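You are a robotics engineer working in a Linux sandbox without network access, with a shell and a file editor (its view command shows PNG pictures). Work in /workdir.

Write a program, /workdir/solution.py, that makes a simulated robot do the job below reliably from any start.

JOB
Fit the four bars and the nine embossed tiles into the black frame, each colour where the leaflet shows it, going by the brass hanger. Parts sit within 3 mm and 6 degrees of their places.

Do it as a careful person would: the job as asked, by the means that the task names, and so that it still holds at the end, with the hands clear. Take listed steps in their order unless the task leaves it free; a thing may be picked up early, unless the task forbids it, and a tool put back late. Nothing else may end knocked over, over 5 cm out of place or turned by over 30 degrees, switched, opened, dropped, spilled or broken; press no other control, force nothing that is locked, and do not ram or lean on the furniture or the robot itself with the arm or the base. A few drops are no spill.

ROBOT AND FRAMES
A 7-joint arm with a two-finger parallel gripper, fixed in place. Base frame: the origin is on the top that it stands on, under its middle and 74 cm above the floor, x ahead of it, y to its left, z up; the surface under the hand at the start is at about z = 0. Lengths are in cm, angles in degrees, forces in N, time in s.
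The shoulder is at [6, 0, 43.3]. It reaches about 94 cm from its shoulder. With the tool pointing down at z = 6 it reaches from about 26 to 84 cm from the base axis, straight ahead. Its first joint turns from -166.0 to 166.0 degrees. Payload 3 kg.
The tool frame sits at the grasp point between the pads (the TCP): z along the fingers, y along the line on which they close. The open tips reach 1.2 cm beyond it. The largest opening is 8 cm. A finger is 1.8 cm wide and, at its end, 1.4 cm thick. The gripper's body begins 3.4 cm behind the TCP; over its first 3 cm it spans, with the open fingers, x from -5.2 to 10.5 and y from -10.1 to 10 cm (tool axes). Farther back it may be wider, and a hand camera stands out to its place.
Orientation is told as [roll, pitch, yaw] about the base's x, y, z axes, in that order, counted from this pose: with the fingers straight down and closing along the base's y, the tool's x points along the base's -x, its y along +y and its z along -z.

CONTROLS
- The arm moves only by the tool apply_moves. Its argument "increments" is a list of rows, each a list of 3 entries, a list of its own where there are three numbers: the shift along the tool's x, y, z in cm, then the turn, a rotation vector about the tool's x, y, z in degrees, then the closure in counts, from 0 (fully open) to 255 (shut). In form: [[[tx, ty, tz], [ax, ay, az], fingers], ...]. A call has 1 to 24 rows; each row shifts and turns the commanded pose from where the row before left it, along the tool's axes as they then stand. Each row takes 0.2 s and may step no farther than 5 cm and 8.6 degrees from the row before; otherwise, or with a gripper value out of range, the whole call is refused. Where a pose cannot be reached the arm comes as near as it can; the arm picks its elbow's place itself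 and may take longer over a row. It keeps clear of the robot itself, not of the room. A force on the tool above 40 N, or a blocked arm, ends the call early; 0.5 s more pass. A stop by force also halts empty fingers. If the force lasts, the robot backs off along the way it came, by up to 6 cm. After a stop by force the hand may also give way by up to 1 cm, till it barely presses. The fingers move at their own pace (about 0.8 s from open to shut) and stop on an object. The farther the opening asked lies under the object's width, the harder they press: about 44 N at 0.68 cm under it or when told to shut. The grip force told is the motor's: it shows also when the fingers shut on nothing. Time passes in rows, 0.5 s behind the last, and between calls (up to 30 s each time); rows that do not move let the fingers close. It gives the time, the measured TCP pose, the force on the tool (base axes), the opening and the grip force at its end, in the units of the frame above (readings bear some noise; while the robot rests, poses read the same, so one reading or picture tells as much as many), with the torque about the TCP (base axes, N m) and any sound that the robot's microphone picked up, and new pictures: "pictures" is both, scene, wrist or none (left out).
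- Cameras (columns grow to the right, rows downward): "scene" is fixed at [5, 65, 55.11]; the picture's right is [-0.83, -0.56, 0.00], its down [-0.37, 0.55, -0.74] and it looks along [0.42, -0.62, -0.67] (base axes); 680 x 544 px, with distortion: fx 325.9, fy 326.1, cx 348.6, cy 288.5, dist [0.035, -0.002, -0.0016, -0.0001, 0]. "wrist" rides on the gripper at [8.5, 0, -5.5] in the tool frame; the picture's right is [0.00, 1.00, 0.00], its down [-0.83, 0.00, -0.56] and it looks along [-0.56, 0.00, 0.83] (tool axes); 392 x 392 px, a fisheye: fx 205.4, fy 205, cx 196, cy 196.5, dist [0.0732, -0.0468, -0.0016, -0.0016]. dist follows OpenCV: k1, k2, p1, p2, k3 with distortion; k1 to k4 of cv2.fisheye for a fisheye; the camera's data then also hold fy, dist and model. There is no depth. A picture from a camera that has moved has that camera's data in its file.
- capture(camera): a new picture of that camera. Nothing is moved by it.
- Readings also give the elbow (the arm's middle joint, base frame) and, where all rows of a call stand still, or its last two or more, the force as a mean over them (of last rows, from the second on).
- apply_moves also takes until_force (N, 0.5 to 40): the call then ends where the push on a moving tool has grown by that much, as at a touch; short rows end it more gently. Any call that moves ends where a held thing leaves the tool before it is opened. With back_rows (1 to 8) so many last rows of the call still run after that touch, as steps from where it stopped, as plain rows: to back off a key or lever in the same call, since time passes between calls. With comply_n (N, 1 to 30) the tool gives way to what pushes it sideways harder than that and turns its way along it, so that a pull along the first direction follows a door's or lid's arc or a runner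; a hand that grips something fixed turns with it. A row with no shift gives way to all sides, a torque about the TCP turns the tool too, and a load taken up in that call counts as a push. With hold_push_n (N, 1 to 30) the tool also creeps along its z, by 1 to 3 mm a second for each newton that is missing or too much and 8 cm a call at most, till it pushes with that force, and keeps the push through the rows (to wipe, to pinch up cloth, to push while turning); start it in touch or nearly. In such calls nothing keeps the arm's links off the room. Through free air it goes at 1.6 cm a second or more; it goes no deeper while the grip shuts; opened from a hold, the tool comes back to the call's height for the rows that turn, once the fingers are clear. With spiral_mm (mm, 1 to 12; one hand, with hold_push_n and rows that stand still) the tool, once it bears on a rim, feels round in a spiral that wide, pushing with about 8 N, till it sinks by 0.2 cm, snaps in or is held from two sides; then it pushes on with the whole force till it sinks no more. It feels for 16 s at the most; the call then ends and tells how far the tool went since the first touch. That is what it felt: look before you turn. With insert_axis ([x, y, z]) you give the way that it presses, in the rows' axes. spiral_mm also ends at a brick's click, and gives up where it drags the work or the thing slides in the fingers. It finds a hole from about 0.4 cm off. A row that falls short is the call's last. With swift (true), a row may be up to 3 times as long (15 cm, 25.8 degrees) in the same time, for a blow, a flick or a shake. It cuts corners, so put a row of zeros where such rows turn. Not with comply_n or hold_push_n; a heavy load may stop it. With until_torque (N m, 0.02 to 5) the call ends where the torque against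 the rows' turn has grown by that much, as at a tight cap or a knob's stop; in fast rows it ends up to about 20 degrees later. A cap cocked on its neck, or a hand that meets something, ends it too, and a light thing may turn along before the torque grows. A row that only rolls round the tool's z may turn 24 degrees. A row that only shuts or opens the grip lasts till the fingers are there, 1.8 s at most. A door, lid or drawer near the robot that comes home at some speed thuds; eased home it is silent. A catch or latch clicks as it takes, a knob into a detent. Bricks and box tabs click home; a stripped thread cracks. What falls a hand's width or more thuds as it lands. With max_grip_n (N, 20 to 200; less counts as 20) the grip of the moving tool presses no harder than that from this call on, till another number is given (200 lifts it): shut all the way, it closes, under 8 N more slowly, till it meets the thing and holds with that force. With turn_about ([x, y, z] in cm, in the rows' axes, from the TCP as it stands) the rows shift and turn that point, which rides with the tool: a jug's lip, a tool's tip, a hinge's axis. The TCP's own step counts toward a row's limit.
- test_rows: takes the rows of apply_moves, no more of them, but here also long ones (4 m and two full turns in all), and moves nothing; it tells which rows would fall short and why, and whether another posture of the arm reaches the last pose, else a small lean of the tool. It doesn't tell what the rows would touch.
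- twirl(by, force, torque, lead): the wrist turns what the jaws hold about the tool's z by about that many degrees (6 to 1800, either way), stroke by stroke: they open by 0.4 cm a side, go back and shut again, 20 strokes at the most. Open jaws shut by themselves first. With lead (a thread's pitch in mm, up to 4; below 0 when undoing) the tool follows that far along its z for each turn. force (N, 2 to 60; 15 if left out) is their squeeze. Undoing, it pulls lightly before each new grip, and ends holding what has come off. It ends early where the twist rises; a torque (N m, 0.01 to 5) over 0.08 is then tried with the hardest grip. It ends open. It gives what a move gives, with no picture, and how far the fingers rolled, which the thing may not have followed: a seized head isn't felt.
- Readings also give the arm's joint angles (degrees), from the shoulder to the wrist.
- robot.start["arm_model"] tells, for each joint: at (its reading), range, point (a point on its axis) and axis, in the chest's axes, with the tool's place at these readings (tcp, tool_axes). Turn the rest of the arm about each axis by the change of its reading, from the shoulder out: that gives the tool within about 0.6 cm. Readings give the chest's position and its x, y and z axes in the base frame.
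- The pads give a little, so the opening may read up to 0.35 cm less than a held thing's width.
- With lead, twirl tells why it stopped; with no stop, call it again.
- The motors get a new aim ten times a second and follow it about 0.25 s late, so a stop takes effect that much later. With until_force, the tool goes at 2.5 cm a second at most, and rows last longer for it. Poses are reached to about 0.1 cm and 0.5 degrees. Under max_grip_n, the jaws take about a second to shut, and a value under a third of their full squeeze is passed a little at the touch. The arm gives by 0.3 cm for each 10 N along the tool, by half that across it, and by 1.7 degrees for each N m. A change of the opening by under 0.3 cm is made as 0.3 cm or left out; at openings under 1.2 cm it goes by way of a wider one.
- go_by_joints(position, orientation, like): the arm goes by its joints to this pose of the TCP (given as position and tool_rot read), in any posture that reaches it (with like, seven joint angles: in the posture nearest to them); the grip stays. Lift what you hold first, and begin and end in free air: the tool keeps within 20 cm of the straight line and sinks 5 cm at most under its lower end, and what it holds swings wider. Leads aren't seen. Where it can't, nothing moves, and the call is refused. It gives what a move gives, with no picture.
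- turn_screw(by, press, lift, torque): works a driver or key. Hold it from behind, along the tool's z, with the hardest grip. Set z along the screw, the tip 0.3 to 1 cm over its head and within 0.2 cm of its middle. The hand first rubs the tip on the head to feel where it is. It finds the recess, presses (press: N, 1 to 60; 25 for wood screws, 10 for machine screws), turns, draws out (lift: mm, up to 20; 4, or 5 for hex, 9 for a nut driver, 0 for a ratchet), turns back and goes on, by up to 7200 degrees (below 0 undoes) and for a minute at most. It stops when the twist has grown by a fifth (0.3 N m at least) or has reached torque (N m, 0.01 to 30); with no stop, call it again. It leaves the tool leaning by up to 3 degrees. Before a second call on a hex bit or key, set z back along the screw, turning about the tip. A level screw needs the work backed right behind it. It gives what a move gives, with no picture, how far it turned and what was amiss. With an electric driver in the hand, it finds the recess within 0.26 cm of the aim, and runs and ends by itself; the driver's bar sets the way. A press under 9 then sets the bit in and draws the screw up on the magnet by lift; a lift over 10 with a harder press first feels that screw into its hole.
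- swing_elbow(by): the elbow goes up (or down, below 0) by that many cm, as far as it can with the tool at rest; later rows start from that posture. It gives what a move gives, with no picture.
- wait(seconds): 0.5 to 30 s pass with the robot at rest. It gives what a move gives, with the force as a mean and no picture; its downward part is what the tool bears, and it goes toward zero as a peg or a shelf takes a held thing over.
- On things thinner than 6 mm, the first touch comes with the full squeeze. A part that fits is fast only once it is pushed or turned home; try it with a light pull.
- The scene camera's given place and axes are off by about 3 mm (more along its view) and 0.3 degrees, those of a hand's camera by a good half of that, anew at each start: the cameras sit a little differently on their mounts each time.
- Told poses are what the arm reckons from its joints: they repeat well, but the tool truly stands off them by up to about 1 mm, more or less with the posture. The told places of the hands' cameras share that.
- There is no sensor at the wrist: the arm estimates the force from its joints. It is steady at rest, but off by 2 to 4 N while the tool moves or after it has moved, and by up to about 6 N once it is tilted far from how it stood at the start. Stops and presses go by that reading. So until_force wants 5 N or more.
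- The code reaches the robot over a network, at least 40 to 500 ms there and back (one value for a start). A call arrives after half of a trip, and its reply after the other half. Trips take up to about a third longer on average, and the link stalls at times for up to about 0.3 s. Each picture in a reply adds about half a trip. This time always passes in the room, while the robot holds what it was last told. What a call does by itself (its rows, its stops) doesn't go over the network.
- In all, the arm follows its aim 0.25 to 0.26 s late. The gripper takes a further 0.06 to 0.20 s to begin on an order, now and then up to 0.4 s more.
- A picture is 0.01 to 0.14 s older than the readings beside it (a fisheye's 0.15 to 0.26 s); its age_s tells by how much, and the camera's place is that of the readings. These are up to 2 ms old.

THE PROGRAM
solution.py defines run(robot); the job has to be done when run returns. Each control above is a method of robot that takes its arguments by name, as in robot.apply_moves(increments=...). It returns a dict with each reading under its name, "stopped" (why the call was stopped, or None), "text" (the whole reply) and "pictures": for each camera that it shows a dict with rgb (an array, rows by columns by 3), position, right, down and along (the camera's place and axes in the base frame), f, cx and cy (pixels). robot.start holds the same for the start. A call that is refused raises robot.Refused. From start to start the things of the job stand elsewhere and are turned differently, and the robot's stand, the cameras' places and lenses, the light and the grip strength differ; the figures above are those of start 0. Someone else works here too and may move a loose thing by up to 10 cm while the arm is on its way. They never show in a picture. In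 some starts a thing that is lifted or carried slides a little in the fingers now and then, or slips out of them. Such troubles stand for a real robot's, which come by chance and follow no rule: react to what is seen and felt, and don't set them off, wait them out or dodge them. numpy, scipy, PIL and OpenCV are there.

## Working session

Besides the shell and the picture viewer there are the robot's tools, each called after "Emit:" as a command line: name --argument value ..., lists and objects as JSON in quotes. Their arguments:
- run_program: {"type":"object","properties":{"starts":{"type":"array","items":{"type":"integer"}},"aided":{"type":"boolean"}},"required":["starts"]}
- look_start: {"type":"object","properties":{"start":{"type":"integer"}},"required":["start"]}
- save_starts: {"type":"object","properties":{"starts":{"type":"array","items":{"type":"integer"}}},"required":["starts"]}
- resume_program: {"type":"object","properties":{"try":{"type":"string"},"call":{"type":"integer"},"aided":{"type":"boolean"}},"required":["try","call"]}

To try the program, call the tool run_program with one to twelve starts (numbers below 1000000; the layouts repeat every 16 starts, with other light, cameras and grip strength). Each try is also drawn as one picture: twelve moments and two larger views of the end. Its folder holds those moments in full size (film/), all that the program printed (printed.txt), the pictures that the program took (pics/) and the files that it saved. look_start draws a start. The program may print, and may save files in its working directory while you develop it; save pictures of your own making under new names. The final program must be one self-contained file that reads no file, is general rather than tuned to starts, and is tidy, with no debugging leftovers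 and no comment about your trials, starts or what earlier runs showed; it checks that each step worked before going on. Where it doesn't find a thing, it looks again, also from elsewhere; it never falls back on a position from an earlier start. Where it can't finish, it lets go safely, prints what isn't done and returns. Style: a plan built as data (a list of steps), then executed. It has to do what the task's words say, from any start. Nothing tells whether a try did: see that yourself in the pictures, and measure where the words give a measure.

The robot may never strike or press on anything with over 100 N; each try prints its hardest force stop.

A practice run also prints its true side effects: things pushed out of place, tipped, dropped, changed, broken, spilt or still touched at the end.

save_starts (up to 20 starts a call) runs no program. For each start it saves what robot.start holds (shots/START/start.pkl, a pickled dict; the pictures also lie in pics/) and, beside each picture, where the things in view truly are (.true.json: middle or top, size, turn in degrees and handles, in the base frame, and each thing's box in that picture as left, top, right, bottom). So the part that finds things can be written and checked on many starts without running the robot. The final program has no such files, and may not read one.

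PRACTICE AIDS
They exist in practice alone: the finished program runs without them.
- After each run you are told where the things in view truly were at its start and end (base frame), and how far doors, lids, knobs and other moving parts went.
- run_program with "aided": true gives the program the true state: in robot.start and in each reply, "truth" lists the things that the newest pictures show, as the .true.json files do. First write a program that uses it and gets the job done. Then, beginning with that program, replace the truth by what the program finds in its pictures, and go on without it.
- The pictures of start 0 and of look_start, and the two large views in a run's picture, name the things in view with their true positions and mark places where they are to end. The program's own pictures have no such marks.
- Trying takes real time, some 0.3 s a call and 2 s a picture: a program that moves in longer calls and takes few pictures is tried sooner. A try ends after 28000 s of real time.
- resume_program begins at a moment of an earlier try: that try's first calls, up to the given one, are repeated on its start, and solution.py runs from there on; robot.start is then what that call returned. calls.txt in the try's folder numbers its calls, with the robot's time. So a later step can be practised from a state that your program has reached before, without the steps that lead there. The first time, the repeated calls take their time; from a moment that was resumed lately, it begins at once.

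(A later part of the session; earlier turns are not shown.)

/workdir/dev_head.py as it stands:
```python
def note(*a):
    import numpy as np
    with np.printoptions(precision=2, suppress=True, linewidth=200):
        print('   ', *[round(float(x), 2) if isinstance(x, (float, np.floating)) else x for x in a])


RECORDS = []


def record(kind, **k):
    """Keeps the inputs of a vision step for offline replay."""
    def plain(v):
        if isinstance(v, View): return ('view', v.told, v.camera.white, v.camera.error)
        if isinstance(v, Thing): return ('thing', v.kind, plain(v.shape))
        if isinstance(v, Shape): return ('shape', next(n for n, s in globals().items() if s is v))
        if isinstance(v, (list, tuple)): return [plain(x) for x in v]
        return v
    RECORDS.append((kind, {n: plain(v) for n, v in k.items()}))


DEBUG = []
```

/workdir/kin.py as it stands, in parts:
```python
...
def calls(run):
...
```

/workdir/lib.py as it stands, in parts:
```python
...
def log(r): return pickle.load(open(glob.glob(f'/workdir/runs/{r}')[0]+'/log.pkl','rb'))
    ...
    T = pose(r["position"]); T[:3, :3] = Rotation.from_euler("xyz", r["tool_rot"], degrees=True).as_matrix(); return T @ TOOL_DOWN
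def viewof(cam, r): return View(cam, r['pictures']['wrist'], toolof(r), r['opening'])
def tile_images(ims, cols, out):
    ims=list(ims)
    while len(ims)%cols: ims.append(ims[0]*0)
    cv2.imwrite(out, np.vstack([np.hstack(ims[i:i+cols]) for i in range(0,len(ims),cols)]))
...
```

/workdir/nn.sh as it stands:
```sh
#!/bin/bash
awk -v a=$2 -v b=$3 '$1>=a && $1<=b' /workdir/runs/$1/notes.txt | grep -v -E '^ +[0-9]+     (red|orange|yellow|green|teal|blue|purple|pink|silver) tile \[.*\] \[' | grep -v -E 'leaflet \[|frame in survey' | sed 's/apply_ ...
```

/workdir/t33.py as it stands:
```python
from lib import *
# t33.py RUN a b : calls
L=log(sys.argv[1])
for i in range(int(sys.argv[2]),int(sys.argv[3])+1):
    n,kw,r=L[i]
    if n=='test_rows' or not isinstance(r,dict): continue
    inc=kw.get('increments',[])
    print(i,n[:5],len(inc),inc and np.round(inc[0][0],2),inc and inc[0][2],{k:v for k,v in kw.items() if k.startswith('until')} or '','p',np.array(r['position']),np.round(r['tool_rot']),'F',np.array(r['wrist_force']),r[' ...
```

Emit:
run_program --starts '[49,51,52,53,54,56,57,58,60,61,62,63]' --aided false

```text
start 49: the program ran to its end; ended at 609 s after 345 calls; force stops 0; side effects: none; picture: runs/019_start49/film.png
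truly, at the start (base frame, cm): tile frame middle [30.5, 23.4, 0.9], turned -89.0 degrees; dark bar middle [17.7, 49.9, 1.4], turned -50.0 degrees; dark bar middle [31.7, 51.9, 1.4], turned -94.0 degrees; pale bar middle [26.7, 52.2, 1.4], turned -94.0 degrees; pale bar middle [41.0, 43.1, 1.4], turned -74.0 degrees; purple embossed tile middle [26.5, -1.8, 1.9], turned -99.0 degrees; orange embossed tile middle [35.2, -6.3, 1.9], turned 160.0 degrees; teal embossed tile middle [19.0, -0.6, 1.9], turned -99.0 degrees; green embossed tile middle [17.8, -8.1, 1.9], turned -99.0 degrees; silver embossed tile middle [38.8, 7.3, 1.9], turned -28.0 degrees; pink embossed tile middle [20.3, 6.9, 1.9], turned -99.0 degrees; red embossed tile middle [40.8, -0.4, 1.9], turned 133.0 degrees; blue embossed tile middle [27.8, 5.7, 1.9], turned -99.0 degrees; yellow embossed tile middle [25.8, -14.5, 1.9], turned -118.0 degrees; tile panel leaflet middle [55.9, 28.1, 13.3], turned -89.0 degrees
truly, at the end (base frame, cm): tile frame middle [30.4, 23.6, 0.9], turned -90.0 degrees; dark bar middle [27.0, 23.6, 1.2], turned -90.0 degrees; dark bar middle [32.4, 23.6, 1.2], turned -90.0 degrees; pale bar middle [29.7, 20.9, 1.2], turned 180.0 degrees; pale bar middle [29.8, 26.3, 1.2], turned 180.0 degrees; purple embossed tile middle [24.4, 29.0, 1.7], turned -91.0 degrees; orange embossed tile middle [24.3, 23.7, 1.7], turned -180.0 degrees; teal embossed tile middle [24.3, 18.3, 1.7], turned -90.0 degrees; green embossed tile middle [29.7, 28.9, 1.7], turned -90.0 degrees; silver embossed tile middle [29.7, 23.5, 1.7], turned 0.0 degrees; pink embossed tile middle [29.6, 18.1, 1.7], turned -90.0 degrees; red embossed tile middle [35.1, 29.0, 1.7], turned -180.0 degrees; blue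 embossed tile middle [35.0, 23.6, 1.7], turned 0.0 degrees; yellow embossed tile middle [35.0, 18.2, 1.7], turned -90.0 degrees; tile panel leaflet middle [55.9, 28.1, 13.3], turned -89.0 degrees; inked tile board middle [27.4, -2.9, 0.4], turned -99.0 degrees
  18     unfolded 0 0 [36. 52. 16. -0.  0. 86.] [ 61.  33.  -1. 115.   0.  32. -26.]
 227       press pink tile 0.05
 229     unfolded 0 0 [ 36.   7.  16.   0.   0. -28.] [ 15.   4.  -1. 171.   0.   5.  42.]
 273     staging teal tile
 274     unfolded 0 0 [ 36.  -1.  16.  46.  -3. 165.] [  -7.   11.    4.  152.    3.   48. -177.]
 342       press yellow tile 0.06
 345     unfolded 0 0 [ 38.  18.  19.   0.   0. 179.] [  30.    3.   -0.  162.   -0.   16. -149.]
 345 All four bars and nine tiles sit in the frame.

start 51: the program ran to its end; ended at 524 s after 348 calls; force stops 0; side effects: none; picture: runs/019_start51/film.png
truly, at the start (base frame, cm): tile frame middle [29.1, 26.2, 0.9], turned -90.0 degrees; dark bar middle [17.3, 46.3, 1.4], turned -89.0 degrees; dark bar middle [29.3, 50.8, 1.4], turned 77.0 degrees; pale bar middle [25.3, 51.7, 1.4], turned -98.0 degrees; pale bar middle [41.4, 54.2, 1.4], turned -57.0 degrees; purple embossed tile middle [31.2, -2.0, 1.9], turned -134.0 degrees; orange embossed tile middle [39.5, -9.7, 1.9], turned 90.0 degrees; teal embossed tile middle [20.7, -0.6, 1.9], turned -87.0 degrees; green embossed tile middle [23.6, -14.9, 1.8], turned 76.0 degrees; silver embossed tile middle [37.4, 10.4, 1.9], turned -34.0 degrees; pink embossed tile middle [20.4, 7.0, 1.9], turned -87.0 degrees; red embossed tile middle [38.9, 1.6, 1.9], turned 118.0 degrees; blue embossed tile middle [28.3, 9.6, 1.9], turned 140.0 degrees; yellow embossed tile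 middle [31.8, -12.8, 1.9], turned 143.0 degrees; tile panel leaflet middle [55.2, 21.8, 13.3], turned -89.0 degrees; frame bar board middle [28.9, 52.3, 0.4], turned -98.0 degrees
truly, at the end (base frame, cm): tile frame middle [29.1, 25.7, 0.9], turned -91.0 degrees; dark bar middle [31.2, 25.7, 1.2], turned -91.0 degrees; dark bar middle [25.8, 25.8, 1.2], turned 89.0 degrees; pale bar middle [28.5, 28.4, 1.2], turned 179.0 degrees; pale bar middle [28.5, 23.0, 1.2], turned -1.0 degrees; purple embossed tile middle [23.2, 31.2, 1.7], turned -91.0 degrees; orange embossed tile middle [23.0, 25.7, 1.7], turned 179.0 degrees; teal embossed tile middle [23.0, 20.3, 1.7], turned -91.0 degrees; green embossed tile middle [28.5, 31.1, 1.7], turned 89.0 degrees; silver embossed tile middle [28.5, 25.7, 1.7], turned -2.0 degrees; pink embossed tile middle [28.5, 20.3, 1.7], turned -92.0 degrees; red embossed tile middle [33.9, 31.1, 1.7], turned -180.0 degrees; blue embossed tile middle [33.8, 25.6, 1.7], turned 179.0 degrees; yellow embossed tile middle [33.8, 20.2, 1.7], turned 180.0 degrees; tile panel leaflet middle [55.2, 21.8, 13.3], turned -89.0 degrees; frame bar board middle [28.9, 52.3, 0.4], turned -98.0 degrees
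 240     unfolded 0 0 [ 36.  10.  16.   0.   0. 149.] [  18.    5.    1.  169.    0.    6. -130.]
 309     unfolded 0 0 [ 36. -10.  16.   0.  -0. -89.] [-16.   5.  -1. 170.   1.   5.  70.]
 340       press yellow tile 0.03
 345       press purple tile 0.05
 348     unfolded 0 0 [38. 31. 19.  0.  0. -1.] [ 44.  12.   1. 147.   0.  21.  45.]
 348 All four bars and nine tiles sit in the frame.

start 52: the program ran to its end; ended at 581 s after 346 calls; force stops 0; side effects: none; picture: runs/019_start52/film.png
truly, at the start (base frame, cm): tile frame middle [31.6, 19.4, 0.9], turned -80.0 degrees; dark bar middle [18.0, 44.4, 1.4], turned 55.0 degrees; dark bar middle [31.8, 47.8, 1.4], turned 90.0 degrees; pale bar middle [25.6, 46.2, 1.4], turned -92.0 degrees; pale bar middle [40.6, 39.7, 1.4], turned 80.0 degrees; purple embossed tile middle [25.9, -4.9, 1.9], turned -16.0 degrees; orange embossed tile middle [42.9, -15.1, 1.6], turned 56.0 degrees; teal embossed tile middle [19.5, -6.6, 1.9], turned -89.0 degrees; green embossed tile middle [19.7, -14.2, 1.9], turned -89.0 degrees; silver embossed tile middle [42.0, -1.6, 1.7], turned -93.0 degrees; pink embossed tile middle [19.4, 1.0, 1.9], turned -89.0 degrees; red embossed tile middle [34.7, -6.2, 1.9], turned -89.0 degrees; blue embossed tile middle [28.2, 4.7, 1.9], turned 176.0 degrees; yellow embossed tile middle [28.6, -18.9, 1.9], turned 121.0 degrees; craft foil roll middle [63.0, -33.0, 7.5], turned 90.0 degrees; inked tile board middle [28.2, -7.4, 0.4], turned -89.0 degrees
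truly, at the end (base frame, cm): tile frame middle [32.0, 19.2, 0.9], turned -80.0 degrees; dark bar middle [28.7, 18.6, 1.2], turned 100.0 degrees; dark bar middle [34.0, 19.6, 1.2], turned 100.0 degrees; pale bar middle [31.8, 16.4, 1.2], turned -170.0 degrees; pale bar middle [30.9, 21.8, 1.2], turned 10.0 degrees; purple embossed tile middle [25.0, 23.4, 1.7], turned 10.0 degrees; orange embossed tile middle [26.0, 18.1, 1.7], turned 99.0 degrees; teal embossed tile middle [26.9, 12.7, 1.7], turned -80.0 degrees; green embossed tile middle [30.3, 24.3, 1.7], turned -80.0 degrees; silver embossed tile middle [31.5, 19.0, 1.7], turned 10.0 degrees; pink embossed tile middle [32.2, 13.7, 1.7], turned -80.0 degrees; red embossed tile middle [35.8, 25.3, 1.7], turned 10.0 degrees; blue embossed tile middle [36.6, 20.0, 1.7], turned -80.0 degrees; yellow embossed tile middle [37.6, 14.7, 1.7], turned -170.0 degrees; tile panel leaflet middle [55.9, 19.8, 13.3], turned -93.0 degrees; frame bar board middle [29.1, 47.1, 0.4], turned -92.0 degrees
  15     unfolded 0 0 [36. 48. 16. -0. -0. 90.] [ 56.  29.   1. 124.  -2.  27. -30.]
 158       press yellow tile 0.05
 231     unfolded 2 0 [36. -2. 16.  5.  6.  0.] [-10.   3.   8. 168.  16.  16. -18.]
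 328       press orange tile 0.04
 338       press green tile 0.03
 343       press purple tile 0.01
 346     unfolded 0 0 [  38.   23.   19.   -0.   -0. -180.] [  34.    6.    2.  157.   -0.   17. -144.]
 346 All four bars and nine tiles sit in the frame.

start 53: the program ran to its end; ended at 512 s after 330 calls; force stops 0; side effects: none; picture: runs/019_start53/film.png
truly, at the start (base frame, cm): tile frame middle [28.6, 35.6, 0.9], turned -97.0 degrees; dark bar middle [21.2, 56.3, 1.4], turned -82.0 degrees; dark bar middle [32.4, 61.9, 1.4], turned -85.0 degrees; pale bar middle [27.4, 61.5, 1.4], turned -85.0 degrees; pale bar middle [35.8, 51.5, 1.4], turned -176.0 degrees; purple embossed tile middle [28.0, 7.5, 1.9], turned -90.0 degrees; orange embossed tile middle [35.9, -7.4, 1.7], turned 81.0 degrees; teal embossed tile middle [20.4, 7.5, 1.9], turned -90.0 degrees; green embossed tile middle [20.4, -0.1, 1.9], turned -90.0 degrees; silver embossed tile middle [35.7, 19.4, 1.9], turned 91.0 degrees; pink embossed tile middle [20.4, 15.1, 1.9], turned -90.0 degrees; red embossed tile middle [40.1, 3.8, 1.9], turned -163.0 degrees; blue embossed tile middle [26.5, 20.2, 1.7], turned 116.0 degrees; yellow embossed tile middle [28.0, -0.1, 1.9], turned -90.0 degrees; tile panel leaflet middle [57.9, 42.3, 13.3], turned -91.0 degrees; inked tile board middle [29.0, 6.5, 0.4], turned -90.0 degrees
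truly, at the end (base frame, cm): tile frame middle [28.5, 35.1, 0.9], turned -96.0 degrees; dark bar middle [30.5, 34.9, 1.2], turned -96.0 degrees; dark bar middle [25.1, 35.4, 1.2], turned -96.0 degrees; pale bar middle [27.6, 32.4, 1.2], turned 174.0 degrees; pale bar middle [28.1, 37.9, 1.2], turned 174.0 degrees; purple embossed tile middle [23.0, 41.1, 1.7], turned -96.0 degrees; orange embossed tile middle [22.5, 35.7, 1.7], turned -97.0 degrees; teal embossed tile middle [21.8, 30.2, 1.7], turned -96.0 degrees; green embossed tile middle [28.4, 40.4, 1.7], turned -96.0 degrees; silver embossed tile middle [27.8, 35.1, 1.7], turned 84.0 degrees; pink embossed tile middle [27.2, 29.7, 1.7], turned -96.0 degrees; red embossed tile middle [33.6, 39.9, 1.7], turned -96.0 degrees; blue embossed tile middle [33.1, 34.5, 1.7], turned 85.0 degrees; yellow embossed tile middle [32.6, 29.2, 1.7], turned -6.0 degrees; tile panel leaflet middle [57.9, 42.3, 13.3], turned -91.0 degrees; inked tile board middle [29.0, 6.5, 0.4], turned -90.0 degrees
 317       press orange tile -0.0
 327       press pink tile -0.01
 330     unfolded 0 0 [38. 30. 19.  0. -0. 84.] [ 42.  11.   1. 149.  -0.  20. -41.]
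 330 All four bars and nine tiles sit in the frame.

start 54: the program ran to its end; ended at 539 s after 346 calls; force stops 0; side effects: none; picture: runs/019_start54/film.png
truly, at the start (base frame, cm): tile frame middle [35.0, 31.8, 0.9], turned -91.0 degrees; dark bar middle [14.6, 52.7, 1.1], turned -123.0 degrees; dark bar middle [32.0, 58.2, 1.4], turned -104.0 degrees; pale bar middle [26.3, 60.6, 1.4], turned -90.0 degrees; pale bar middle [38.7, 54.4, 1.4], turned -99.0 degrees; purple embossed tile middle [29.5, 6.6, 1.9], turned 6.0 degrees; orange embossed tile middle [42.4, -5.4, 1.6], turned 74.0 degrees; teal embossed tile middle [20.3, 8.7, 1.9], turned -94.0 degrees; green embossed tile middle [19.8, 1.1, 1.9], turned -94.0 degrees; silver embossed tile middle [36.0, 15.4, 1.9], turned -94.0 degrees; pink embossed tile middle [22.4, 15.7, 1.9], turned -25.0 degrees; red embossed tile middle [36.1, 6.1, 1.9], turned 148.0 degrees; blue embossed tile middle [28.4, 15.8, 1.9], turned -94.0 degrees; yellow embossed tile middle [27.4, 0.7, 1.9], turned -94.0 degrees; tile panel leaflet middle [56.8, 42.4, 13.3], turned -92.0 degrees; inked tile board middle [28.8, 7.2, 0.4], turned -94.0 degrees
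truly, at the end (base frame, cm): tile frame middle [34.5, 31.7, 0.9], turned -90.0 degrees; dark bar middle [31.2, 31.7, 1.2], turned -90.0 degrees; dark bar middle [36.6, 31.7, 1.2], turned -90.0 degrees; pale bar middle [33.9, 29.0, 1.2], turned -180.0 degrees; pale bar middle [33.9, 34.4, 1.2], turned -180.0 degrees; purple embossed tile middle [28.5, 37.0, 1.7], turned 0.0 degrees; orange embossed tile middle [28.4, 31.6, 1.7], turned -179.0 degrees; teal embossed tile middle [28.5, 26.2, 1.7], turned -90.0 degrees; green embossed tile middle [33.9, 37.0, 1.7], turned -90.0 degrees; silver embossed tile middle [33.8, 31.6, 1.7], turned -90.0 degrees; pink embossed tile middle [33.8, 26.3, 1.7], turned 0.0 degrees; red embossed tile middle [39.2, 37.1, 1.7], turned -180.0 degrees; blue embossed tile middle [39.2, 31.6, 1.7], turned -89.0 degrees; yellow embossed tile middle [39.4, 26.4, 1.7], turned 0.0 degrees; tile panel leaflet middle [56.8, 42.4, 13.3], turned -92.0 degrees; inked tile board middle [28.8, 7.2, 0.4], turned -94.0 degrees
 180     staging green tile
 181     unfolded 0 0 [ 36.   1.  16.  47.  -1. 170.] [  -1.   11.    2.  152.    2.   47. -178.]
 290     unfolded 0 0 [36.  9. 16.  1. 31. -2.] [ 11.  12.   2. 151.  10.  48.   6.]
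 343       press silver tile 0.03
 346     unfolded 0 0 [ 38.  32.  19.  -0.   0. 180.] [  42.   12.    2.  147.   -2.   21. -134.]
 346 All four bars and nine tiles sit in the frame.

start 56: the program ran to its end; ended at 909 s after 514 calls; force stops 0; side effects: none; picture: runs/019_start56/film.png
truly, at the start (base frame, cm): tile frame middle [33.0, 35.3, 0.9], turned -89.0 degrees; dark bar middle [13.4, 55.9, 1.1], turned 54.0 degrees; dark bar middle [30.5, 62.4, 1.4], turned -93.0 degrees; pale bar middle [25.5, 62.6, 1.4], turned -93.0 degrees; pale bar middle [35.9, 54.5, 1.4], turned 97.0 degrees; purple embossed tile middle [28.4, 7.0, 1.9], turned -89.0 degrees; orange embossed tile middle [43.0, -6.0, 1.8], turned -109.0 degrees; teal embossed tile middle [20.8, 6.9, 1.9], turned -89.0 degrees; green embossed tile middle [20.9, -0.7, 1.9], turned -89.0 degrees; silver embossed tile middle [36.4, 13.3, 1.9], turned -175.0 degrees; pink embossed tile middle [20.8, 14.5, 1.9], turned -89.0 degrees; red embossed tile middle [37.8, 7.0, 1.9], turned 146.0 degrees; blue embossed tile middle [33.6, 20.2, 1.6], turned 90.0 degrees; yellow embossed tile middle [34.9, -4.9, 1.9], turned -50.0 degrees; frame bar board middle [29.1, 63.4, 0.4], turned -93.0 degrees
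truly, at the end (base frame, cm): tile frame middle [32.9, 34.9, 0.9], turned -89.0 degrees; dark bar middle [29.6, 34.8, 1.2], turned 91.0 degrees; dark bar middle [34.9, 35.0, 1.2], turned -89.0 degrees; pale bar middle [32.3, 32.2, 1.2], turned -179.0 degrees; pale bar middle [32.2, 37.6, 1.2], turned 1.0 degrees; purple embossed tile middle [26.8, 40.1, 1.7], turned -89.0 degrees; orange embossed tile middle [46.9, -7.0, 2.0], turned -72.0 degrees; teal embossed tile middle [26.9, 29.3, 1.7], turned -89.0 degrees; green embossed tile middle [32.1, 40.2, 1.7], turned -89.0 degrees; silver embossed tile middle [32.3, 34.8, 1.7], turned -178.0 degrees; pink embossed tile middle [32.4, 29.5, 1.7], turned -89.0 degrees; red embossed tile middle [37.4, 40.4, 1.7], turned -179.0 degrees; blue embossed tile middle [37.6, 35.0, 1.7], turned 92.0 degrees; yellow embossed tile middle [37.7, 29.7, 1.7], turned 2.0 degrees; tile panel leaflet middle [58.1, 36.2, 13.3], turned -90.0 degrees; inked tile board middle [29.4, 6.0, 0.4], turned -89.0 degrees
ange tile': the orange tile is not where it was
 450     unfolded 0 0 [ 36.  -6.  16.  -0.   0. -73.] [ -9.   4.  -2. 171.   2.   5.  60.]
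 453 Trouble at 'fit the orange tile': the orange tile is not where it was
 464     unfolded 0 0 [ 36.  -6.  16.   0.  -0. -73.] [-14.   4.   3. 172.   1.   4.  60.]
 467 Trouble at 'fit the orange tile': the orange tile is not where it was
 477     unfolded 0 0 [ 36.  -6.  16.   0.   0. -74.] [-13.   4.   2. 171.   1.   5.  61.]
 480 Trouble at 'fit the orange tile': the orange tile is not where it was
 490     unfolded 0 0 [ 36.  -6.  16.   0.  -0. -73.] [-14.   4.   2. 171.   2.   4.  60.]
 493 Trouble at 'fit the orange tile': the orange tile is not where it was
 511       press yellow tile 0.07
 514     unfolded 0 0 [38. 30. 19. -0.  0. 91.] [ 41.  10.   2. 149.  -1.  20. -47.]
 514 Not done: fit the orange tile
 514 Not in the frame: orange tile

start 57: the program ran to its end; ended at 556 s after 369 calls; force stops 0; side effects: none; picture: runs/019_start57/film.png
truly, at the start (base frame, cm): tile frame middle [30.0, 34.6, 0.9], turned -5.0 degrees; dark bar middle [19.6, 54.6, 1.4], turned 108.0 degrees; dark bar middle [29.6, 61.3, 1.4], turned -81.0 degrees; pale bar middle [24.6, 60.6, 1.4], turned -81.0 degrees; pale bar middle [40.1, 65.4, 1.4], turned -150.0 degrees; purple embossed tile middle [31.5, 8.6, 1.9], turned -94.0 degrees; orange embossed tile middle [42.9, -1.0, 1.7], turned -93.0 degrees; teal embossed tile middle [20.4, 7.5, 1.9], turned -90.0 degrees; green embossed tile middle [21.7, -5.3, 1.9], turned -97.0 degrees; silver embossed tile middle [35.6, 15.1, 1.9], turned -90.0 degrees; pink embossed tile middle [20.4, 15.1, 1.9], turned -90.0 degrees; red embossed tile middle [42.6, 7.5, 1.8], turned -125.0 degrees; blue embossed tile middle [27.1, 16.9, 1.9], turned 30.0 degrees; yellow embossed tile middle [30.6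, -6.2, 1.9], turned 138.0 degrees; frame bar board middle [28.0, 62.1, 0.4], turned -81.0 degrees
truly, at the end (base frame, cm): tile frame middle [29.5, 34.1, 0.9], turned -5.0 degrees; dark bar middle [29.6, 36.2, 1.2], turned 175.0 degrees; dark bar middle [29.2, 30.8, 1.2], turned 175.0 degrees; pale bar middle [26.7, 33.7, 1.2], turned -95.0 degrees; pale bar middle [32.1, 33.3, 1.2], turned -95.0 degrees; purple embossed tile middle [23.5, 28.5, 1.7], turned -5.0 degrees; orange embossed tile middle [28.9, 28.0, 1.7], turned -5.0 degrees; teal embossed tile middle [34.2, 27.6, 1.7], turned -5.0 degrees; green embossed tile middle [24.0, 33.9, 1.7], turned -5.0 degrees; silver embossed tile middle [29.4, 33.5, 1.7], turned -95.0 degrees; pink embossed tile middle [34.7, 33.0, 1.7], turned -5.0 degrees; red embossed tile middle [24.6, 39.4, 1.7], turned -95.0 degrees; blue embossed tile middle [29.9, 38.7, 1.7], turned 85.0 degrees; yellow embossed tile middle [35.2, 38.5, 1.7], turned 176.0 degrees; tile panel leaflet middle [57.4, 37.3, 13.3], turned -93.0 degrees; frame bar board middle [28.0, 62.1, 0.4], turned -81.0 degrees
  18     unfolded 0 0 [ 36.  55.  16.  -0.   0. 108.] [ 59.  36.   2. 110.  -2.  34. -46.]
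 240       press green tile 0.0
 337       press teal tile -0.01
 369     unfolded 0 0 [ 38.  35.  19.  -0.  -0. 145.] [ 45.  15.   2. 142.  -2.  23. -96.]
 369 All four bars and nine tiles sit in the frame.

start 58: the program ran to its end; ended at 527 s after 331 calls; force stops 0; side effects: none; picture: runs/019_start58/film.png
truly, at the start (base frame, cm): tile frame middle [31.2, 21.4, 0.9], turned -108.0 degrees; dark bar middle [15.5, 45.4, 1.3], turned -148.0 degrees; dark bar middle [31.7, 45.8, 1.4], turned 82.0 degrees; pale bar middle [26.1, 51.7, 1.4], turned -92.0 degrees; pale bar middle [36.1, 51.3, 1.4], turned -92.0 degrees; purple embossed tile middle [27.0, -3.0, 1.9], turned -95.0 degrees; orange embossed tile middle [41.2, -14.0, 1.8], turned 149.0 degrees; teal embossed tile middle [19.6, -4.0, 1.9], turned -94.0 degrees; green embossed tile middle [19.0, -11.6, 1.9], turned -94.0 degrees; silver embossed tile middle [36.8, 5.5, 1.9], turned -140.0 degrees; pink embossed tile middle [20.2, 3.6, 1.9], turned -94.0 degrees; red embossed tile middle [42.3, -4.0, 1.6], turned 95.0 degrees; blue embossed tile middle [27.7, 3.0, 1.9], turned -94.0 degrees; yellow embossed tile middle [26.8, -9.0, 1.9], turned -122.0 degrees; tile panel leaflet middle [56.5, 22.6, 13.3], turned -92.0 degrees
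truly, at the end (base frame, cm): tile frame middle [31.4, 21.2, 0.9], turned -108.0 degrees; dark bar middle [28.2, 22.2, 1.2], turned -108.0 degrees; dark bar middle [33.3, 20.6, 1.2], turned 72.0 degrees; pale bar middle [29.9, 18.8, 1.2], turned 162.0 degrees; pale bar middle [31.6, 24.0, 1.2], turned 162.0 degrees; purple embossed tile middle [27.2, 28.2, 1.7], turned -109.0 degrees; orange embossed tile middle [25.7, 22.9, 1.7], turned -108.0 degrees; teal embossed tile middle [23.9, 17.9, 1.7], turned -108.0 degrees; green embossed tile middle [32.3, 26.5, 1.7], turned -108.0 degrees; silver embossed tile middle [30.8, 21.3, 1.7], turned -108.0 degrees; pink embossed tile middle [29.1, 16.2, 1.7], turned -108.0 degrees; red embossed tile middle [37.5, 24.8, 1.7], turned 162.0 degrees; blue embossed tile middle [35.8, 19.7, 1.7], turned -108.0 degrees; yellow embossed tile middle [34.1, 14.6, 1.7], turned -108.0 degrees; tile panel leaflet middle [56.5, 22.6, 13.3], turned -92.0 degrees; frame bar board middle [29.6, 52.5, 0.4], turned -92.0 degrees
  18     unfolded 0 0 [36. 46. 16. -0.  0. 82.] [ 56.  27.   1. 127.  -1.  26. -25.]
 161       press yellow tile 0.05
 234       press pink tile 0.02
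 331     unfolded 0 0 [ 38.  23.  19.   0.  -0. 131.] [ 34.   6.   2. 157.  -0.  17. -95.]
 331 All four bars and nine tiles sit in the frame.

start 60: the program ran to its end; ended at 593 s after 362 calls; force stops 0; side effects: none; picture: runs/019_start60/film.png
truly, at the start (base frame, cm): tile frame middle [29.0, 26.2, 0.9], turned -89.0 degrees; dark bar middle [18.3, 44.9, 1.3], turned -170.0 degrees; dark bar middle [32.5, 55.4, 1.4], turned -85.0 degrees; pale bar middle [27.5, 54.9, 1.4], turned -85.0 degrees; pale bar middle [38.2, 59.9, 1.4], turned -105.0 degrees; purple embossed tile middle [27.8, -1.2, 1.9], turned -89.0 degrees; orange embossed tile middle [38.4, -10.8, 1.9], turned -79.0 degrees; teal embossed tile middle [20.2, -1.3, 1.9], turned -89.0 degrees; green embossed tile middle [20.4, -8.9, 1.9], turned -89.0 degrees; silver embossed tile middle [40.5, 5.8, 1.9], turned -1.0 degrees; pink embossed tile middle [20.0, 6.3, 1.9], turned -89.0 degrees; red embossed tile middle [39.4, -2.3, 1.9], turned 6.0 degrees; blue embossed tile middle [27.6, 6.4, 1.9], turned -89.0 degrees; yellow embossed tile middle [32.3, -13.2, 1.9], turned -120.0 degrees; tile panel leaflet middle [57.4, 23.0, 13.3], turned -92.0 degrees; frame bar board middle [30.9, 56.2, 0.4], turned -85.0 degrees
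truly, at the end (base frame, cm): tile frame middle [28.6, 26.1, 0.9], turned -89.0 degrees; dark bar middle [30.6, 26.2, 1.2], turned -88.0 degrees; dark bar middle [25.2, 26.0, 1.2], turned -89.0 degrees; pale bar middle [27.9, 28.8, 1.2], turned -179.0 degrees; pale bar middle [28.0, 23.4, 1.2], turned -179.0 degrees; purple embossed tile middle [22.4, 31.3, 1.7], turned -89.0 degrees; orange embossed tile middle [22.5, 26.1, 1.7], turned -89.0 degrees; teal embossed tile middle [22.6, 20.5, 1.7], turned -89.0 degrees; green embossed tile middle [27.7, 31.4, 1.7], turned -89.0 degrees; silver embossed tile middle [27.9, 26.0, 1.7], turned 1.0 degrees; pink embossed tile middle [28.1, 20.6, 1.7], turned -88.0 degrees; red embossed tile middle [33.1, 31.6, 1.7], turned 91.0 degrees; blue embossed tile middle [33.2, 26.2, 1.7], turned 2.0 degrees; yellow embossed tile middle [33.5, 20.9, 1.7], turned -88.0 degrees; tile panel leaflet middle [57.4, 23.0, 13.3], turned -92.0 degrees; frame bar board middle [30.9, 56.2, 0.4], turned -85.0 degrees
  19     unfolded 0 0 [36. 45. 16.  1. -5. 10.] [ 60.  26.  -4. 131.  -7.  20.  53.]
  42     unfolded 0 0 [36. 55. 16. -0. -0. 95.] [ 61.  37.   0. 109.  -1.  34. -33.]
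 227     unfolded 0 0 [36.  6. 16. -0.  0. -1.] [  8.   4.   3. 171.  -2.   5.  14.]
 249 Trouble at 'fit the silver tile': the frame is not where it was
 262       press silver tile 0.03
 330 Trouble at 'fit the orange tile': the frame is not where it was
 344       press orange tile 0.01
 355       press yellow tile 0.03
 359       press purple tile 0.02
 362     unfolded 0 0 [38. 31. 19. -0.  0.  1.] [ 44.  12.   1. 147.  -0.  21.  43.]
 362 All four bars and nine tiles sit in the frame.

start 61: the program ran to its end; ended at 688 s after 410 calls; force stops 0; side effects: none; picture: runs/019_start61/film.png
truly, at the start (base frame, cm): tile frame middle [29.7, 14.1, 0.9], turned -2.0 degrees; dark bar middle [20.5, 37.3, 1.4], turned 79.0 degrees; dark bar middle [33.6, 35.7, 1.4], turned 91.0 degrees; pale bar middle [25.9, 46.2, 1.4], turned -91.0 degrees; pale bar middle [41.0, 40.7, 1.4], turned 107.0 degrees; purple embossed tile middle [29.0, -13.3, 1.9], turned -84.0 degrees; orange embossed tile middle [42.1, -20.3, 1.9], turned 61.0 degrees; teal embossed tile middle [21.4, -14.1, 1.9], turned -84.0 degrees; green embossed tile middle [22.2, -21.7, 1.9], turned -84.0 degrees; silver embossed tile middle [35.8, -2.2, 1.9], turned 29.0 degrees; pink embossed tile middle [22.6, -8.2, 1.9], turned 94.0 degrees; red embossed tile middle [37.4, -9.6, 1.9], turned -117.0 degrees; blue embossed tile middle [28.1, -5.7, 1.9], turned -84.0 degrees; yellow embossed tile middle [33.4, -23.1, 1.9], turned 52.0 degrees; frame bar board middle [29.9, 42.7, 0.4], turned -86.0 degrees; tile panel leaflet middle [58.2, 13.0, 13.3], turned -91.0 degrees
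truly, at the end (base frame, cm): tile frame middle [29.8, 13.7, 0.9], turned -2.0 degrees; dark bar middle [29.7, 10.3, 1.2], turned -2.0 degrees; dark bar middle [29.9, 15.8, 1.2], turned -2.0 degrees; pale bar middle [32.5, 12.9, 1.2], turned -92.0 degrees; pale bar middle [27.1, 13.2, 1.2], turned 88.0 degrees; purple embossed tile middle [24.1, 7.8, 1.7], turned -92.0 degrees; orange embossed tile middle [29.7, 7.6, 1.7], turned 88.0 degrees; teal embossed tile middle [35.0, 7.4, 1.7], turned -2.0 degrees; green embossed tile middle [24.4, 13.2, 1.7], turned -2.0 degrees; silver embossed tile middle [29.8, 13.1, 1.7], turned 88.0 degrees; pink embossed tile middle [35.1, 12.8, 1.7], turned 178.0 degrees; red embossed tile middle [24.6, 18.6, 1.7], turned -4.0 degrees; blue embossed tile middle [29.9, 18.4, 1.7], turned -92.0 degrees; yellow embossed tile middle [35.3, 18.2, 1.7], turned 88.0 degrees; tile panel leaflet middle [58.2, 13.0, 13.3], turned -91.0 degrees; frame bar board middle [29.9, 42.7, 0.4], turned -86.0 degrees
  -1.  11. -90.]
 178       press yellow tile -0.06
 205     unfolded 0 0 [ 36. -22.  16.   8.  -7.  96.] [ -42.   10.    6.  156.   17.   22. -149.]
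 228     staging pink tile
 228     staging teal tile
 245     unfolded 0 0 [36. -8. 16. -1. 26.  3.] [ -8.  10.  -4. 154.  -9.  41.  -7.]
 253 Trouble at 'fit the pink tile': the fingers missed the pink tile
 263     unfolded 0 0 [36. -6. 16. -1. 10. 11.] [-11.   4.  -1. 166. -11.  20. -12.]
 313     unfolded 0 -60 [ 36. -13.  16.  -0.  10.   6.] [ 20.   8. -40. 163.   3.  20. -29.]
 361       press teal tile -0.01
 388 Trouble at 'fit the orange tile': the frame is not where it was
 390     unfolded 0 0 [38.  9. 19.  0.  0. 87.] [ 21.  -2.  -6. 168.  -0.  14. -72.]
 402       press orange tile 0.01
 410     unfolded 0 0 [ 38.  15.  19.   0.  -0. 119.] [ 26.   1.  -0. 164.   0.  15. -94.]
 410 All four bars and nine tiles sit in the frame.

start 62: the program ran to its end; ended at 599 s after 376 calls; force stops 0; side effects: none; picture: runs/019_start62/film.png
truly, at the start (base frame, cm): tile frame middle [27.6, 26.6, 0.9], turned -84.0 degrees; dark bar middle [14.0, 46.4, 1.4], turned -68.0 degrees; dark bar middle [25.8, 55.6, 1.4], turned -78.0 degrees; pale bar middle [20.9, 54.6, 1.4], turned -78.0 degrees; pale bar middle [32.6, 62.2, 1.4], turned -35.0 degrees; purple embossed tile middle [24.9, -0.3, 1.9], turned -89.0 degrees; orange embossed tile middle [37.4, -16.4, 1.5], turned 38.0 degrees; teal embossed tile middle [17.3, -0.4, 1.9], turned -89.0 degrees; green embossed tile middle [17.5, -8.0, 1.9], turned -89.0 degrees; silver embossed tile middle [34.4, 10.2, 1.9], turned -35.0 degrees; pink embossed tile middle [17.1, 7.2, 1.9], turned -89.0 degrees; red embossed tile middle [35.2, -5.5, 1.9], turned -71.0 degrees; blue embossed tile middle [26.7, 10.3, 1.9], turned -57.0 degrees; yellow embossed tile middle [25.8, -14.7, 1.8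], turned 163.0 degrees; tile panel leaflet middle [51.0, 25.2, 13.3], turned -89.0 degrees; inked tile board middle [25.9, -1.2, 0.4], turned -89.0 degrees
truly, at the end (base frame, cm): tile frame middle [27.5, 26.1, 0.9], turned -84.0 degrees; dark bar middle [29.6, 26.3, 1.2], turned -84.0 degrees; dark bar middle [24.2, 25.7, 1.2], turned -84.0 degrees; pale bar middle [26.6, 28.8, 1.2], turned -174.0 degrees; pale bar middle [27.2, 23.3, 1.2], turned 6.0 degrees; purple embossed tile middle [20.9, 30.9, 1.7], turned -84.0 degrees; orange embossed tile middle [21.4, 25.5, 1.7], turned 97.0 degrees; teal embossed tile middle [22.0, 20.0, 1.7], turned 6.0 degrees; green embossed tile middle [26.2, 31.3, 1.7], turned -84.0 degrees; silver embossed tile middle [26.8, 26.0, 1.7], turned 6.0 degrees; pink embossed tile middle [27.4, 20.6, 1.7], turned -84.0 degrees; red embossed tile middle [31.7, 31.9, 1.7], turned 6.0 degrees; blue embossed tile middle [32.2, 26.6, 1.7], turned 7.0 degrees; yellow embossed tile middle [32.7, 21.3, 1.7], turned -84.0 degrees; tile panel leaflet middle [51.0, 25.2, 13.3], turned -89.0 degrees; inked tile board middle [25.9, -1.2, 0.4], turned -89.0 degrees
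6. -0. 42.  2.] [ -9.  18.  -2. 143.  -9.  61.  -6.]
 213     staging pink tile
 213     staging teal tile
 216     not unfolded [ 12.  32.  29. 130.   9.  55.  29.]
 217     unfolded 0 0 [38. 32. 19.  0.  0.  6.] [ 44.  12.   1. 146.  -1.  22.  40.]
 217     not unfolded [ 44.  12.   1. 146.  -1.  22.  40.]
 218     unfolded 0 0 [ 38.  -0.  19.   0.  -0. 180.] [   6.   -3.   -7.  170.   -1.   13. -180.]
 219     unfolded 0 0 [  36.   -1.   16.  -48.   -0. -173.] [  -1.   11.    0.  152.   -1.   47. -180.]
 234     staging pink tile
 234 Trouble at 'fit the pink tile': there is no way to take the pink tile
 246     unfolded 0 0 [  36.    7.   21.  -48.   -0. -173.] [   0.    3.   11.  152.    6.   56. -174.]
 367       press orange tile 0.0
 376     unfolded 0 0 [ 38.  28.  19.   0.  -0. 141.] [  39.    9.    1.  152.    0.   19. -101.]
 376 All four bars and nine tiles sit in the frame.

start 63: the program ran to its end; ended at 640 s after 345 calls; force stops 0; side effects: none; picture: runs/019_start63/film.png
truly, at the start (base frame, cm): tile frame middle [29.8, 26.8, 0.9], turned -80.0 degrees; dark bar middle [21.1, 57.2, 1.4], turned -65.0 degrees; dark bar middle [33.3, 53.0, 1.4], turned -90.0 degrees; pale bar middle [28.3, 53.0, 1.4], turned -90.0 degrees; pale bar middle [39.4, 53.3, 1.4], turned -90.0 degrees; purple embossed tile middle [29.6, -4.3, 1.9], turned 88.0 degrees; orange embossed tile middle [42.6, -11.1, 1.9], turned -34.0 degrees; teal embossed tile middle [20.3, -3.8, 1.9], turned -82.0 degrees; green embossed tile middle [21.3, -11.3, 1.9], turned -82.0 degrees; silver embossed tile middle [38.9, 11.9, 1.7], turned 69.0 degrees; pink embossed tile middle [19.2, 3.8, 1.9], turned -82.0 degrees; red embossed tile middle [42.5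, 2.3, 1.6], turned 125.0 degrees; blue embossed tile middle [24.8, 8.4, 1.9], turned 55.0 degrees; yellow embossed tile middle [31.6, -11.5, 1.9], turned -32.0 degrees; tile panel leaflet middle [57.6, 22.3, 13.3], turned -88.0 degrees; frame bar board middle [31.8, 54.0, 0.4], turned -90.0 degrees
truly, at the end (base frame, cm): tile frame middle [30.0, 26.3, 0.9], turned -81.0 degrees; dark bar middle [26.7, 25.7, 1.2], turned -81.0 degrees; dark bar middle [32.1, 26.6, 1.2], turned -81.0 degrees; pale bar middle [29.0, 28.8, 1.2], turned -171.0 degrees; pale bar middle [29.9, 23.5, 1.2], turned -171.0 degrees; purple embossed tile middle [23.2, 30.6, 1.7], turned 99.0 degrees; orange embossed tile middle [24.1, 25.4, 1.7], turned 99.0 degrees; teal embossed tile middle [24.9, 19.9, 1.7], turned -81.0 degrees; green embossed tile middle [28.6, 31.4, 1.7], turned -81.0 degrees; silver embossed tile middle [29.4, 26.1, 1.7], turned -171.0 degrees; pink embossed tile middle [30.3, 20.7, 1.7], turned -81.0 degrees; red embossed tile middle [33.8, 32.2, 1.7], turned -171.0 degrees; blue embossed tile middle [34.7, 27.0, 1.7], turned 99.0 degrees; yellow embossed tile middle [35.5, 21.8, 1.7], turned 9.0 degrees; tile panel leaflet middle [57.6, 22.3, 13.3], turned -88.0 degrees; frame bar board middle [31.8, 54.0, 0.4], turned -90.0 degrees
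  87 Trouble at 'fit the second pale bar': the pale bar is not where it was
  96     not unfolded [ 16. -18. -42. 163. -30.  44. -20.]
  97     unfolded 0 0 [38. -3. 19. -0.  0. 20.] [ -3.  -3.  -3. 170.  -2.  13. -24.]
  97     not unfolded [ -3.  -3.  -3. 170.  -2.  13. -24.]
  98     unfolded 0 0 [38. 57. 19.  0. -0. 60.] [ 60.  36.   1. 104.  -1.  40.   1.]
  99     unfolded 0 0 [36. 57. 16. -0. -0. 90.] [ 63.  39.  -1. 105.   1.  36. -28.]
 239     unfolded 2 0 [ 36.  12.  16.  -9.  20. 158.] [ 37.   6. -15. 163. -46.  19. -93.]
 257     unfolded 0 0 [36. -4. 16.  0. 10. -2.] [ -5.   4.  -3. 166.  -2.  20.  -4.]
 304       press teal tile 0.01
 331       press orange tile 0.03
 342       press purple tile 0.01
 345     unfolded 0 0 [38. 31. 19.  0.  0.  9.] [ 43.  11.   1. 148.  -0.  21.  35.]
 345 All four bars and nine tiles sit in the frame.
```

```bash
cd /workdir && export OMP_NUM_THREADS=1; grep -n "Trouble" runs/019_start56/notes.txt | head -3; ./nn.sh 019_start56 300 352 170; echo; ./nn.sh 019_start60 236 250; python3 t33.py 019_start60 246 249;  ./nn.sh 019_start60 318 331; python3 t33.py 019_start60 327 330; ./nn.sh 019_start61 376 389; python3 t33.py 019_start61 385 388
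```

```text
84: 201 Trouble at 'fit the green tile': the green tile does not sit in its place
139: 335 Trouble at 'fit the orange tile': stopped in row 1: the held thing left the tool; the commanded pose is now the measured one
145: 351 Trouble at 'fit the orange tile': the orange tile is not where it was
 302 frame [-0.08 -0.09 -0.01 0.1 -0.04 0.48] 0.97
 302 seat purple tile [-0.04 0.05 0.08 -0.46 -0.36 -0.48] 0.82 0.11
 302 home or caught 0.54 0.28
 304 teal tile [ -0.53 0. 1.3 0. -26. 0. ] 5.4 0.9 476.7
 305 seen [ 0.08 0.13 0. -0. 0. 0.79] 0.0 0.68 [ 12. 20. 8. 169. 21. 17. -182.]
 313 grip [ 0.13 -0.01 0.12 0.18 -0.75 0.03] [0.35 0.3 0.26]
 313 frame [-0.04 0.07 -0.03 -0.14 0.03 -0.1 ] 0.83
 321 in (1, 1) 0.6 -0.08 [0.3 0.9 1.1]
 324 frame [-0.09 -0.1 0. 0.01 0.01 -0.21] 0.82
 324 seat teal tile [ 0.1 0.1 0.03 -0.14 -0.6 -0.01] 0.85 0.05
 324 home or caught 0.57 0.21
 326 orange tile [0. 0. 1.6 0. 0. 0. ] 5.4 0.9 508.3
 327 seen [-0.03 -0.09 0.07 -0.46 -4.33 2.2 ] 20.86 0.58 [ 14. 29. -18. 142. 8. 28. -169.]
 335 ## 335 apply_moves stopped in row 1: the held thing left the tool; the commanded pose is now the measured one
 335 Trouble at 'fit the orange tile': stopped in row 1: the held thing left the tool; the commanded pose is now the measured one
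 349 orange tile [0. 0. 1.6 0. 0. 0. ] 5.4 0.9 541.7
 351 seen [ 0.26 -0.33 -0. -0. 0. 1.18] 0.0 0.11 [ 5. 30. -8. 144. 35. 7. 37.]
 351 Trouble at 'fit the orange tile': the orange tile is not where it was

 238 grip [ 0.14 -0.01 0.06 0.04 -0.12 -0.06] [0.67 0.57 0.5 ]
 238 frame [-0.01 0. 0.02 0.06 0.06 0.09] 0.93
 246 in (-1, -1) 1.0 0.04 [ 1.7 -0.8 -0.7]
 249 frame [ 0.22 -0.18 0.02 0.11 0.04 -0.12] 0.63
 249 Trouble at 'fit the silver tile': the frame is not where it was
246 apply 1 [ 0.  -0.  -0.1] 255 {'until_force': 5} p [28.28 26.22  4.28] [ 0. -0.  1.] F [ 1.7 -0.8 -0.7] 3.94 [ 47.  36.   6. 155.  18. -12.  33.] 
247 apply 1 [ 0. -0. -0.] 105  p [28.28 26.22  4.27] [ 0. -0.  1.] F [ 1.7 -0.8 -0.5] 4.74 [ 47.  36.   6. 155.  18. -12.  33.] 
248 apply 2 [ 0. -0. -0.] 105  p [28.28 26.22  4.27] [ 0. -0.  1.] F [ 1.8 -0.9 -0.5] 4.74 [ 47.  36.   6. 155.  18. -12.  33.] 
249 apply 5 [ 0.    0.   -2.75] 105  p [28.27 26.2   9.73] [ 0. -0.  1.] F [ 1.7 -0.3  1.2] 4.74 [ 52.  23.   3. 160.  20.  -4.  33.] 
 319 grip [ 0.17 0. -0. -0.29 -0.67 0.16] [0.67 0.57 0.5 ]
 319 frame [ 0.05 0.01 0.03 -0.02 0. -0.05] 0.81
 327 in (-1, 1) 0.9 -0.0 [1.7 0.5 1.6]
 330 frame [ 0.18 0.1 -0. -0. -0. -0.16] 0.54
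 330 Trouble at 'fit the orange tile': the frame is not where it was
327 apply 1 [ 0.  0. -0.] 255 {'until_force': 5} p [22.44 26.05  4.22] [0. 1. 2.] F [1.7 0.5 1.6] 3.94 [ 35.  42.  30. 154.  59. -22.  -0.] 
328 apply 1 [-0.  0.  0.] 105  p [22.47 26.1   4.21] [0. 1. 2.] F [2.2 0.1 2.1] 4.74 [ 35.  42.  30. 154.  60. -22.  -0.] 
329 apply 2 [-0.  0.  0.] 105  p [22.47 26.1   4.21] [0. 1. 2.] F [2.2 0.1 2.1] 4.74 [ 35.  42.  30. 154.  60. -22.  -0.] 
330 apply 5 [-0.   -0.   -2.75] 105  p [22.54 26.05  9.73] [0. 1. 2.] F [ 0.5  0.4 -0.2] 4.74 [ 57.  24.  14. 159.  70.  -5.  -1.] 
 377 grip [ 0.08 -0.04 -0.03 -0.04 -0.56 0.06] [0.7 0.64 0.56]
 377 frame [-0.03 -0.03 -0.02 0.04 -0.04 -0.13] 0.8
 385 in (-1, -1) 0.9 -0.01 [-0.9 1.4 0.2]
 388 frame [ 0.12 -0.14 0. 0.02 0.03 0.17] 0.56
 388 Trouble at 'fit the orange tile': the frame is not where it was
385 apply 1 [ 0.  0. -0.] 255 {'until_force': 5} p [29.71  7.86  4.35] [ 0. 11. 88.] F [-0.9  1.4  0.2] 3.9 [ 36.  37.  -2. 166.  25. -18. -77.] 
386 apply 1 [0. 0. 0.] 105  p [29.71  7.86  4.35] [ 0. 11. 88.] F [-0.5  1.2  0.3] 4.7 [ 36.  37.  -2. 166.  25. -18. -77.] 
387 apply 2 [0. 0. 0.] 105  p [29.71  7.86  4.35] [ 0. 11. 88.] F [-0.6  1.2  0.3] 4.7 [ 36.  37.  -2. 166.  25. -18. -77.] 
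388 apply 5 [ 0.    0.   -2.75] 105  p [29.76  8.86  9.73] [ 0. 11. 88.] F [ 1.3 -0.4  0.4] 4.7 [ 52.  22. -13. 171.  31.  -6. -79.] 
```

```bash
cd /workdir && export OMP_NUM_THREADS=1; python3 t33.py 019_start56 327 338; cat > t36.py <<'E'
from lib import *
# t36.py RUN calls... : montage of wrist pictures
L=log(sys.argv[1]); ims=[]
for c in map(int,sys.argv[2:]):
    while not (isinstance(L[c][2],dict) and L[c][2].get('pictures')): c+=1
    im=cv2.resize(L[c][2]['pictures']['wrist']['rgb'][::-1,::-1,::-1],None,fx=1.6,fy=1.6,interpolation=cv2.INTER_CUBIC); cv2.putText(im,str(c),(5,20),0,.7,(0,255,255),2); ims.append(im)
tile_images(ims,3,'m.png')
E
python3 t36.py 019_start56 327 344 351; ls runs/019_start56
```

```text
327 apply 12 [ 1.43  3.92 -0.77] 83  p [45.34 -5.49  9.14] [ 10. -14. 158.] F [-0.1  0.4 -0.6] 5.43 [  14.   29.  -18.  142.    8.   28. -169.] 
329 apply 1 [ 0.42 -0.05  2.44] 83  p [45.   -5.73  6.73] [  9. -19. 160.] F [0.  1.1 0.9] 5.43 [  10.   33.  -14.  138.    9.   30. -173.] 
330 apply 7 [-0.  -0.   0.5] 83 {'until_force': 8} p [43.83 -5.92  3.41] [  9. -18. 160.] F [-0.2  1.8  1.7] 5.43 [   8.   38.  -12.  138.   10.   25. -174.] 
331 apply 1 [0. 0. 0.] 255  p [43.84 -5.88  3.44] [  9. -19. 160.] F [0.1 2.2 1. ] 3.91 [   8.   38.  -12.  138.   10.   26. -174.] 
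332 apply 2 [0. 0. 0.] 255  p [43.84 -5.88  3.44] [  9. -19. 160.] F [0.1 2.4 1. ] 3.91 [   8.   38.  -12.  138.   10.   25. -174.] 
333 apply 3 [ 0.    0.   -1.44] 255  p [45.33 -5.69  7.49] [  9. -19. 160.] F [-0.6  0.8 -1.8] 3.93 [  11.   32.  -15.  138.    9.   31. -173.] 
335 apply 13 [-2.96 -3.29  0.58] 255  p [44.84 -4.71  7.51] [  9. -18. 160.] F [-0.3  0.7  0. ] 0.0 [  12.   32.  -14.  140.    9.   30. -173.] stopped in row 1: 
336 apply 3 [0. 0. 0.] 255  p [44.84 -4.71  7.5 ] [  9. -18. 160.] F [-0.2  0.8  0. ] 0.0 [  11.   32.  -14.  140.    9.   30. -173.] 
337 apply 1 [ 0.    0.   -0.49] 255  p [44.97 -4.72  8.  ] [  9. -18. 160.] F [-0.7  0.8 -2. ] 0.0 [  12.   31.  -14.  140.    9.   31. -172.] 
calls.txt
film
film.png
log.pkl
notes.txt
pics
printed.txt
records.pkl
solution.py
```

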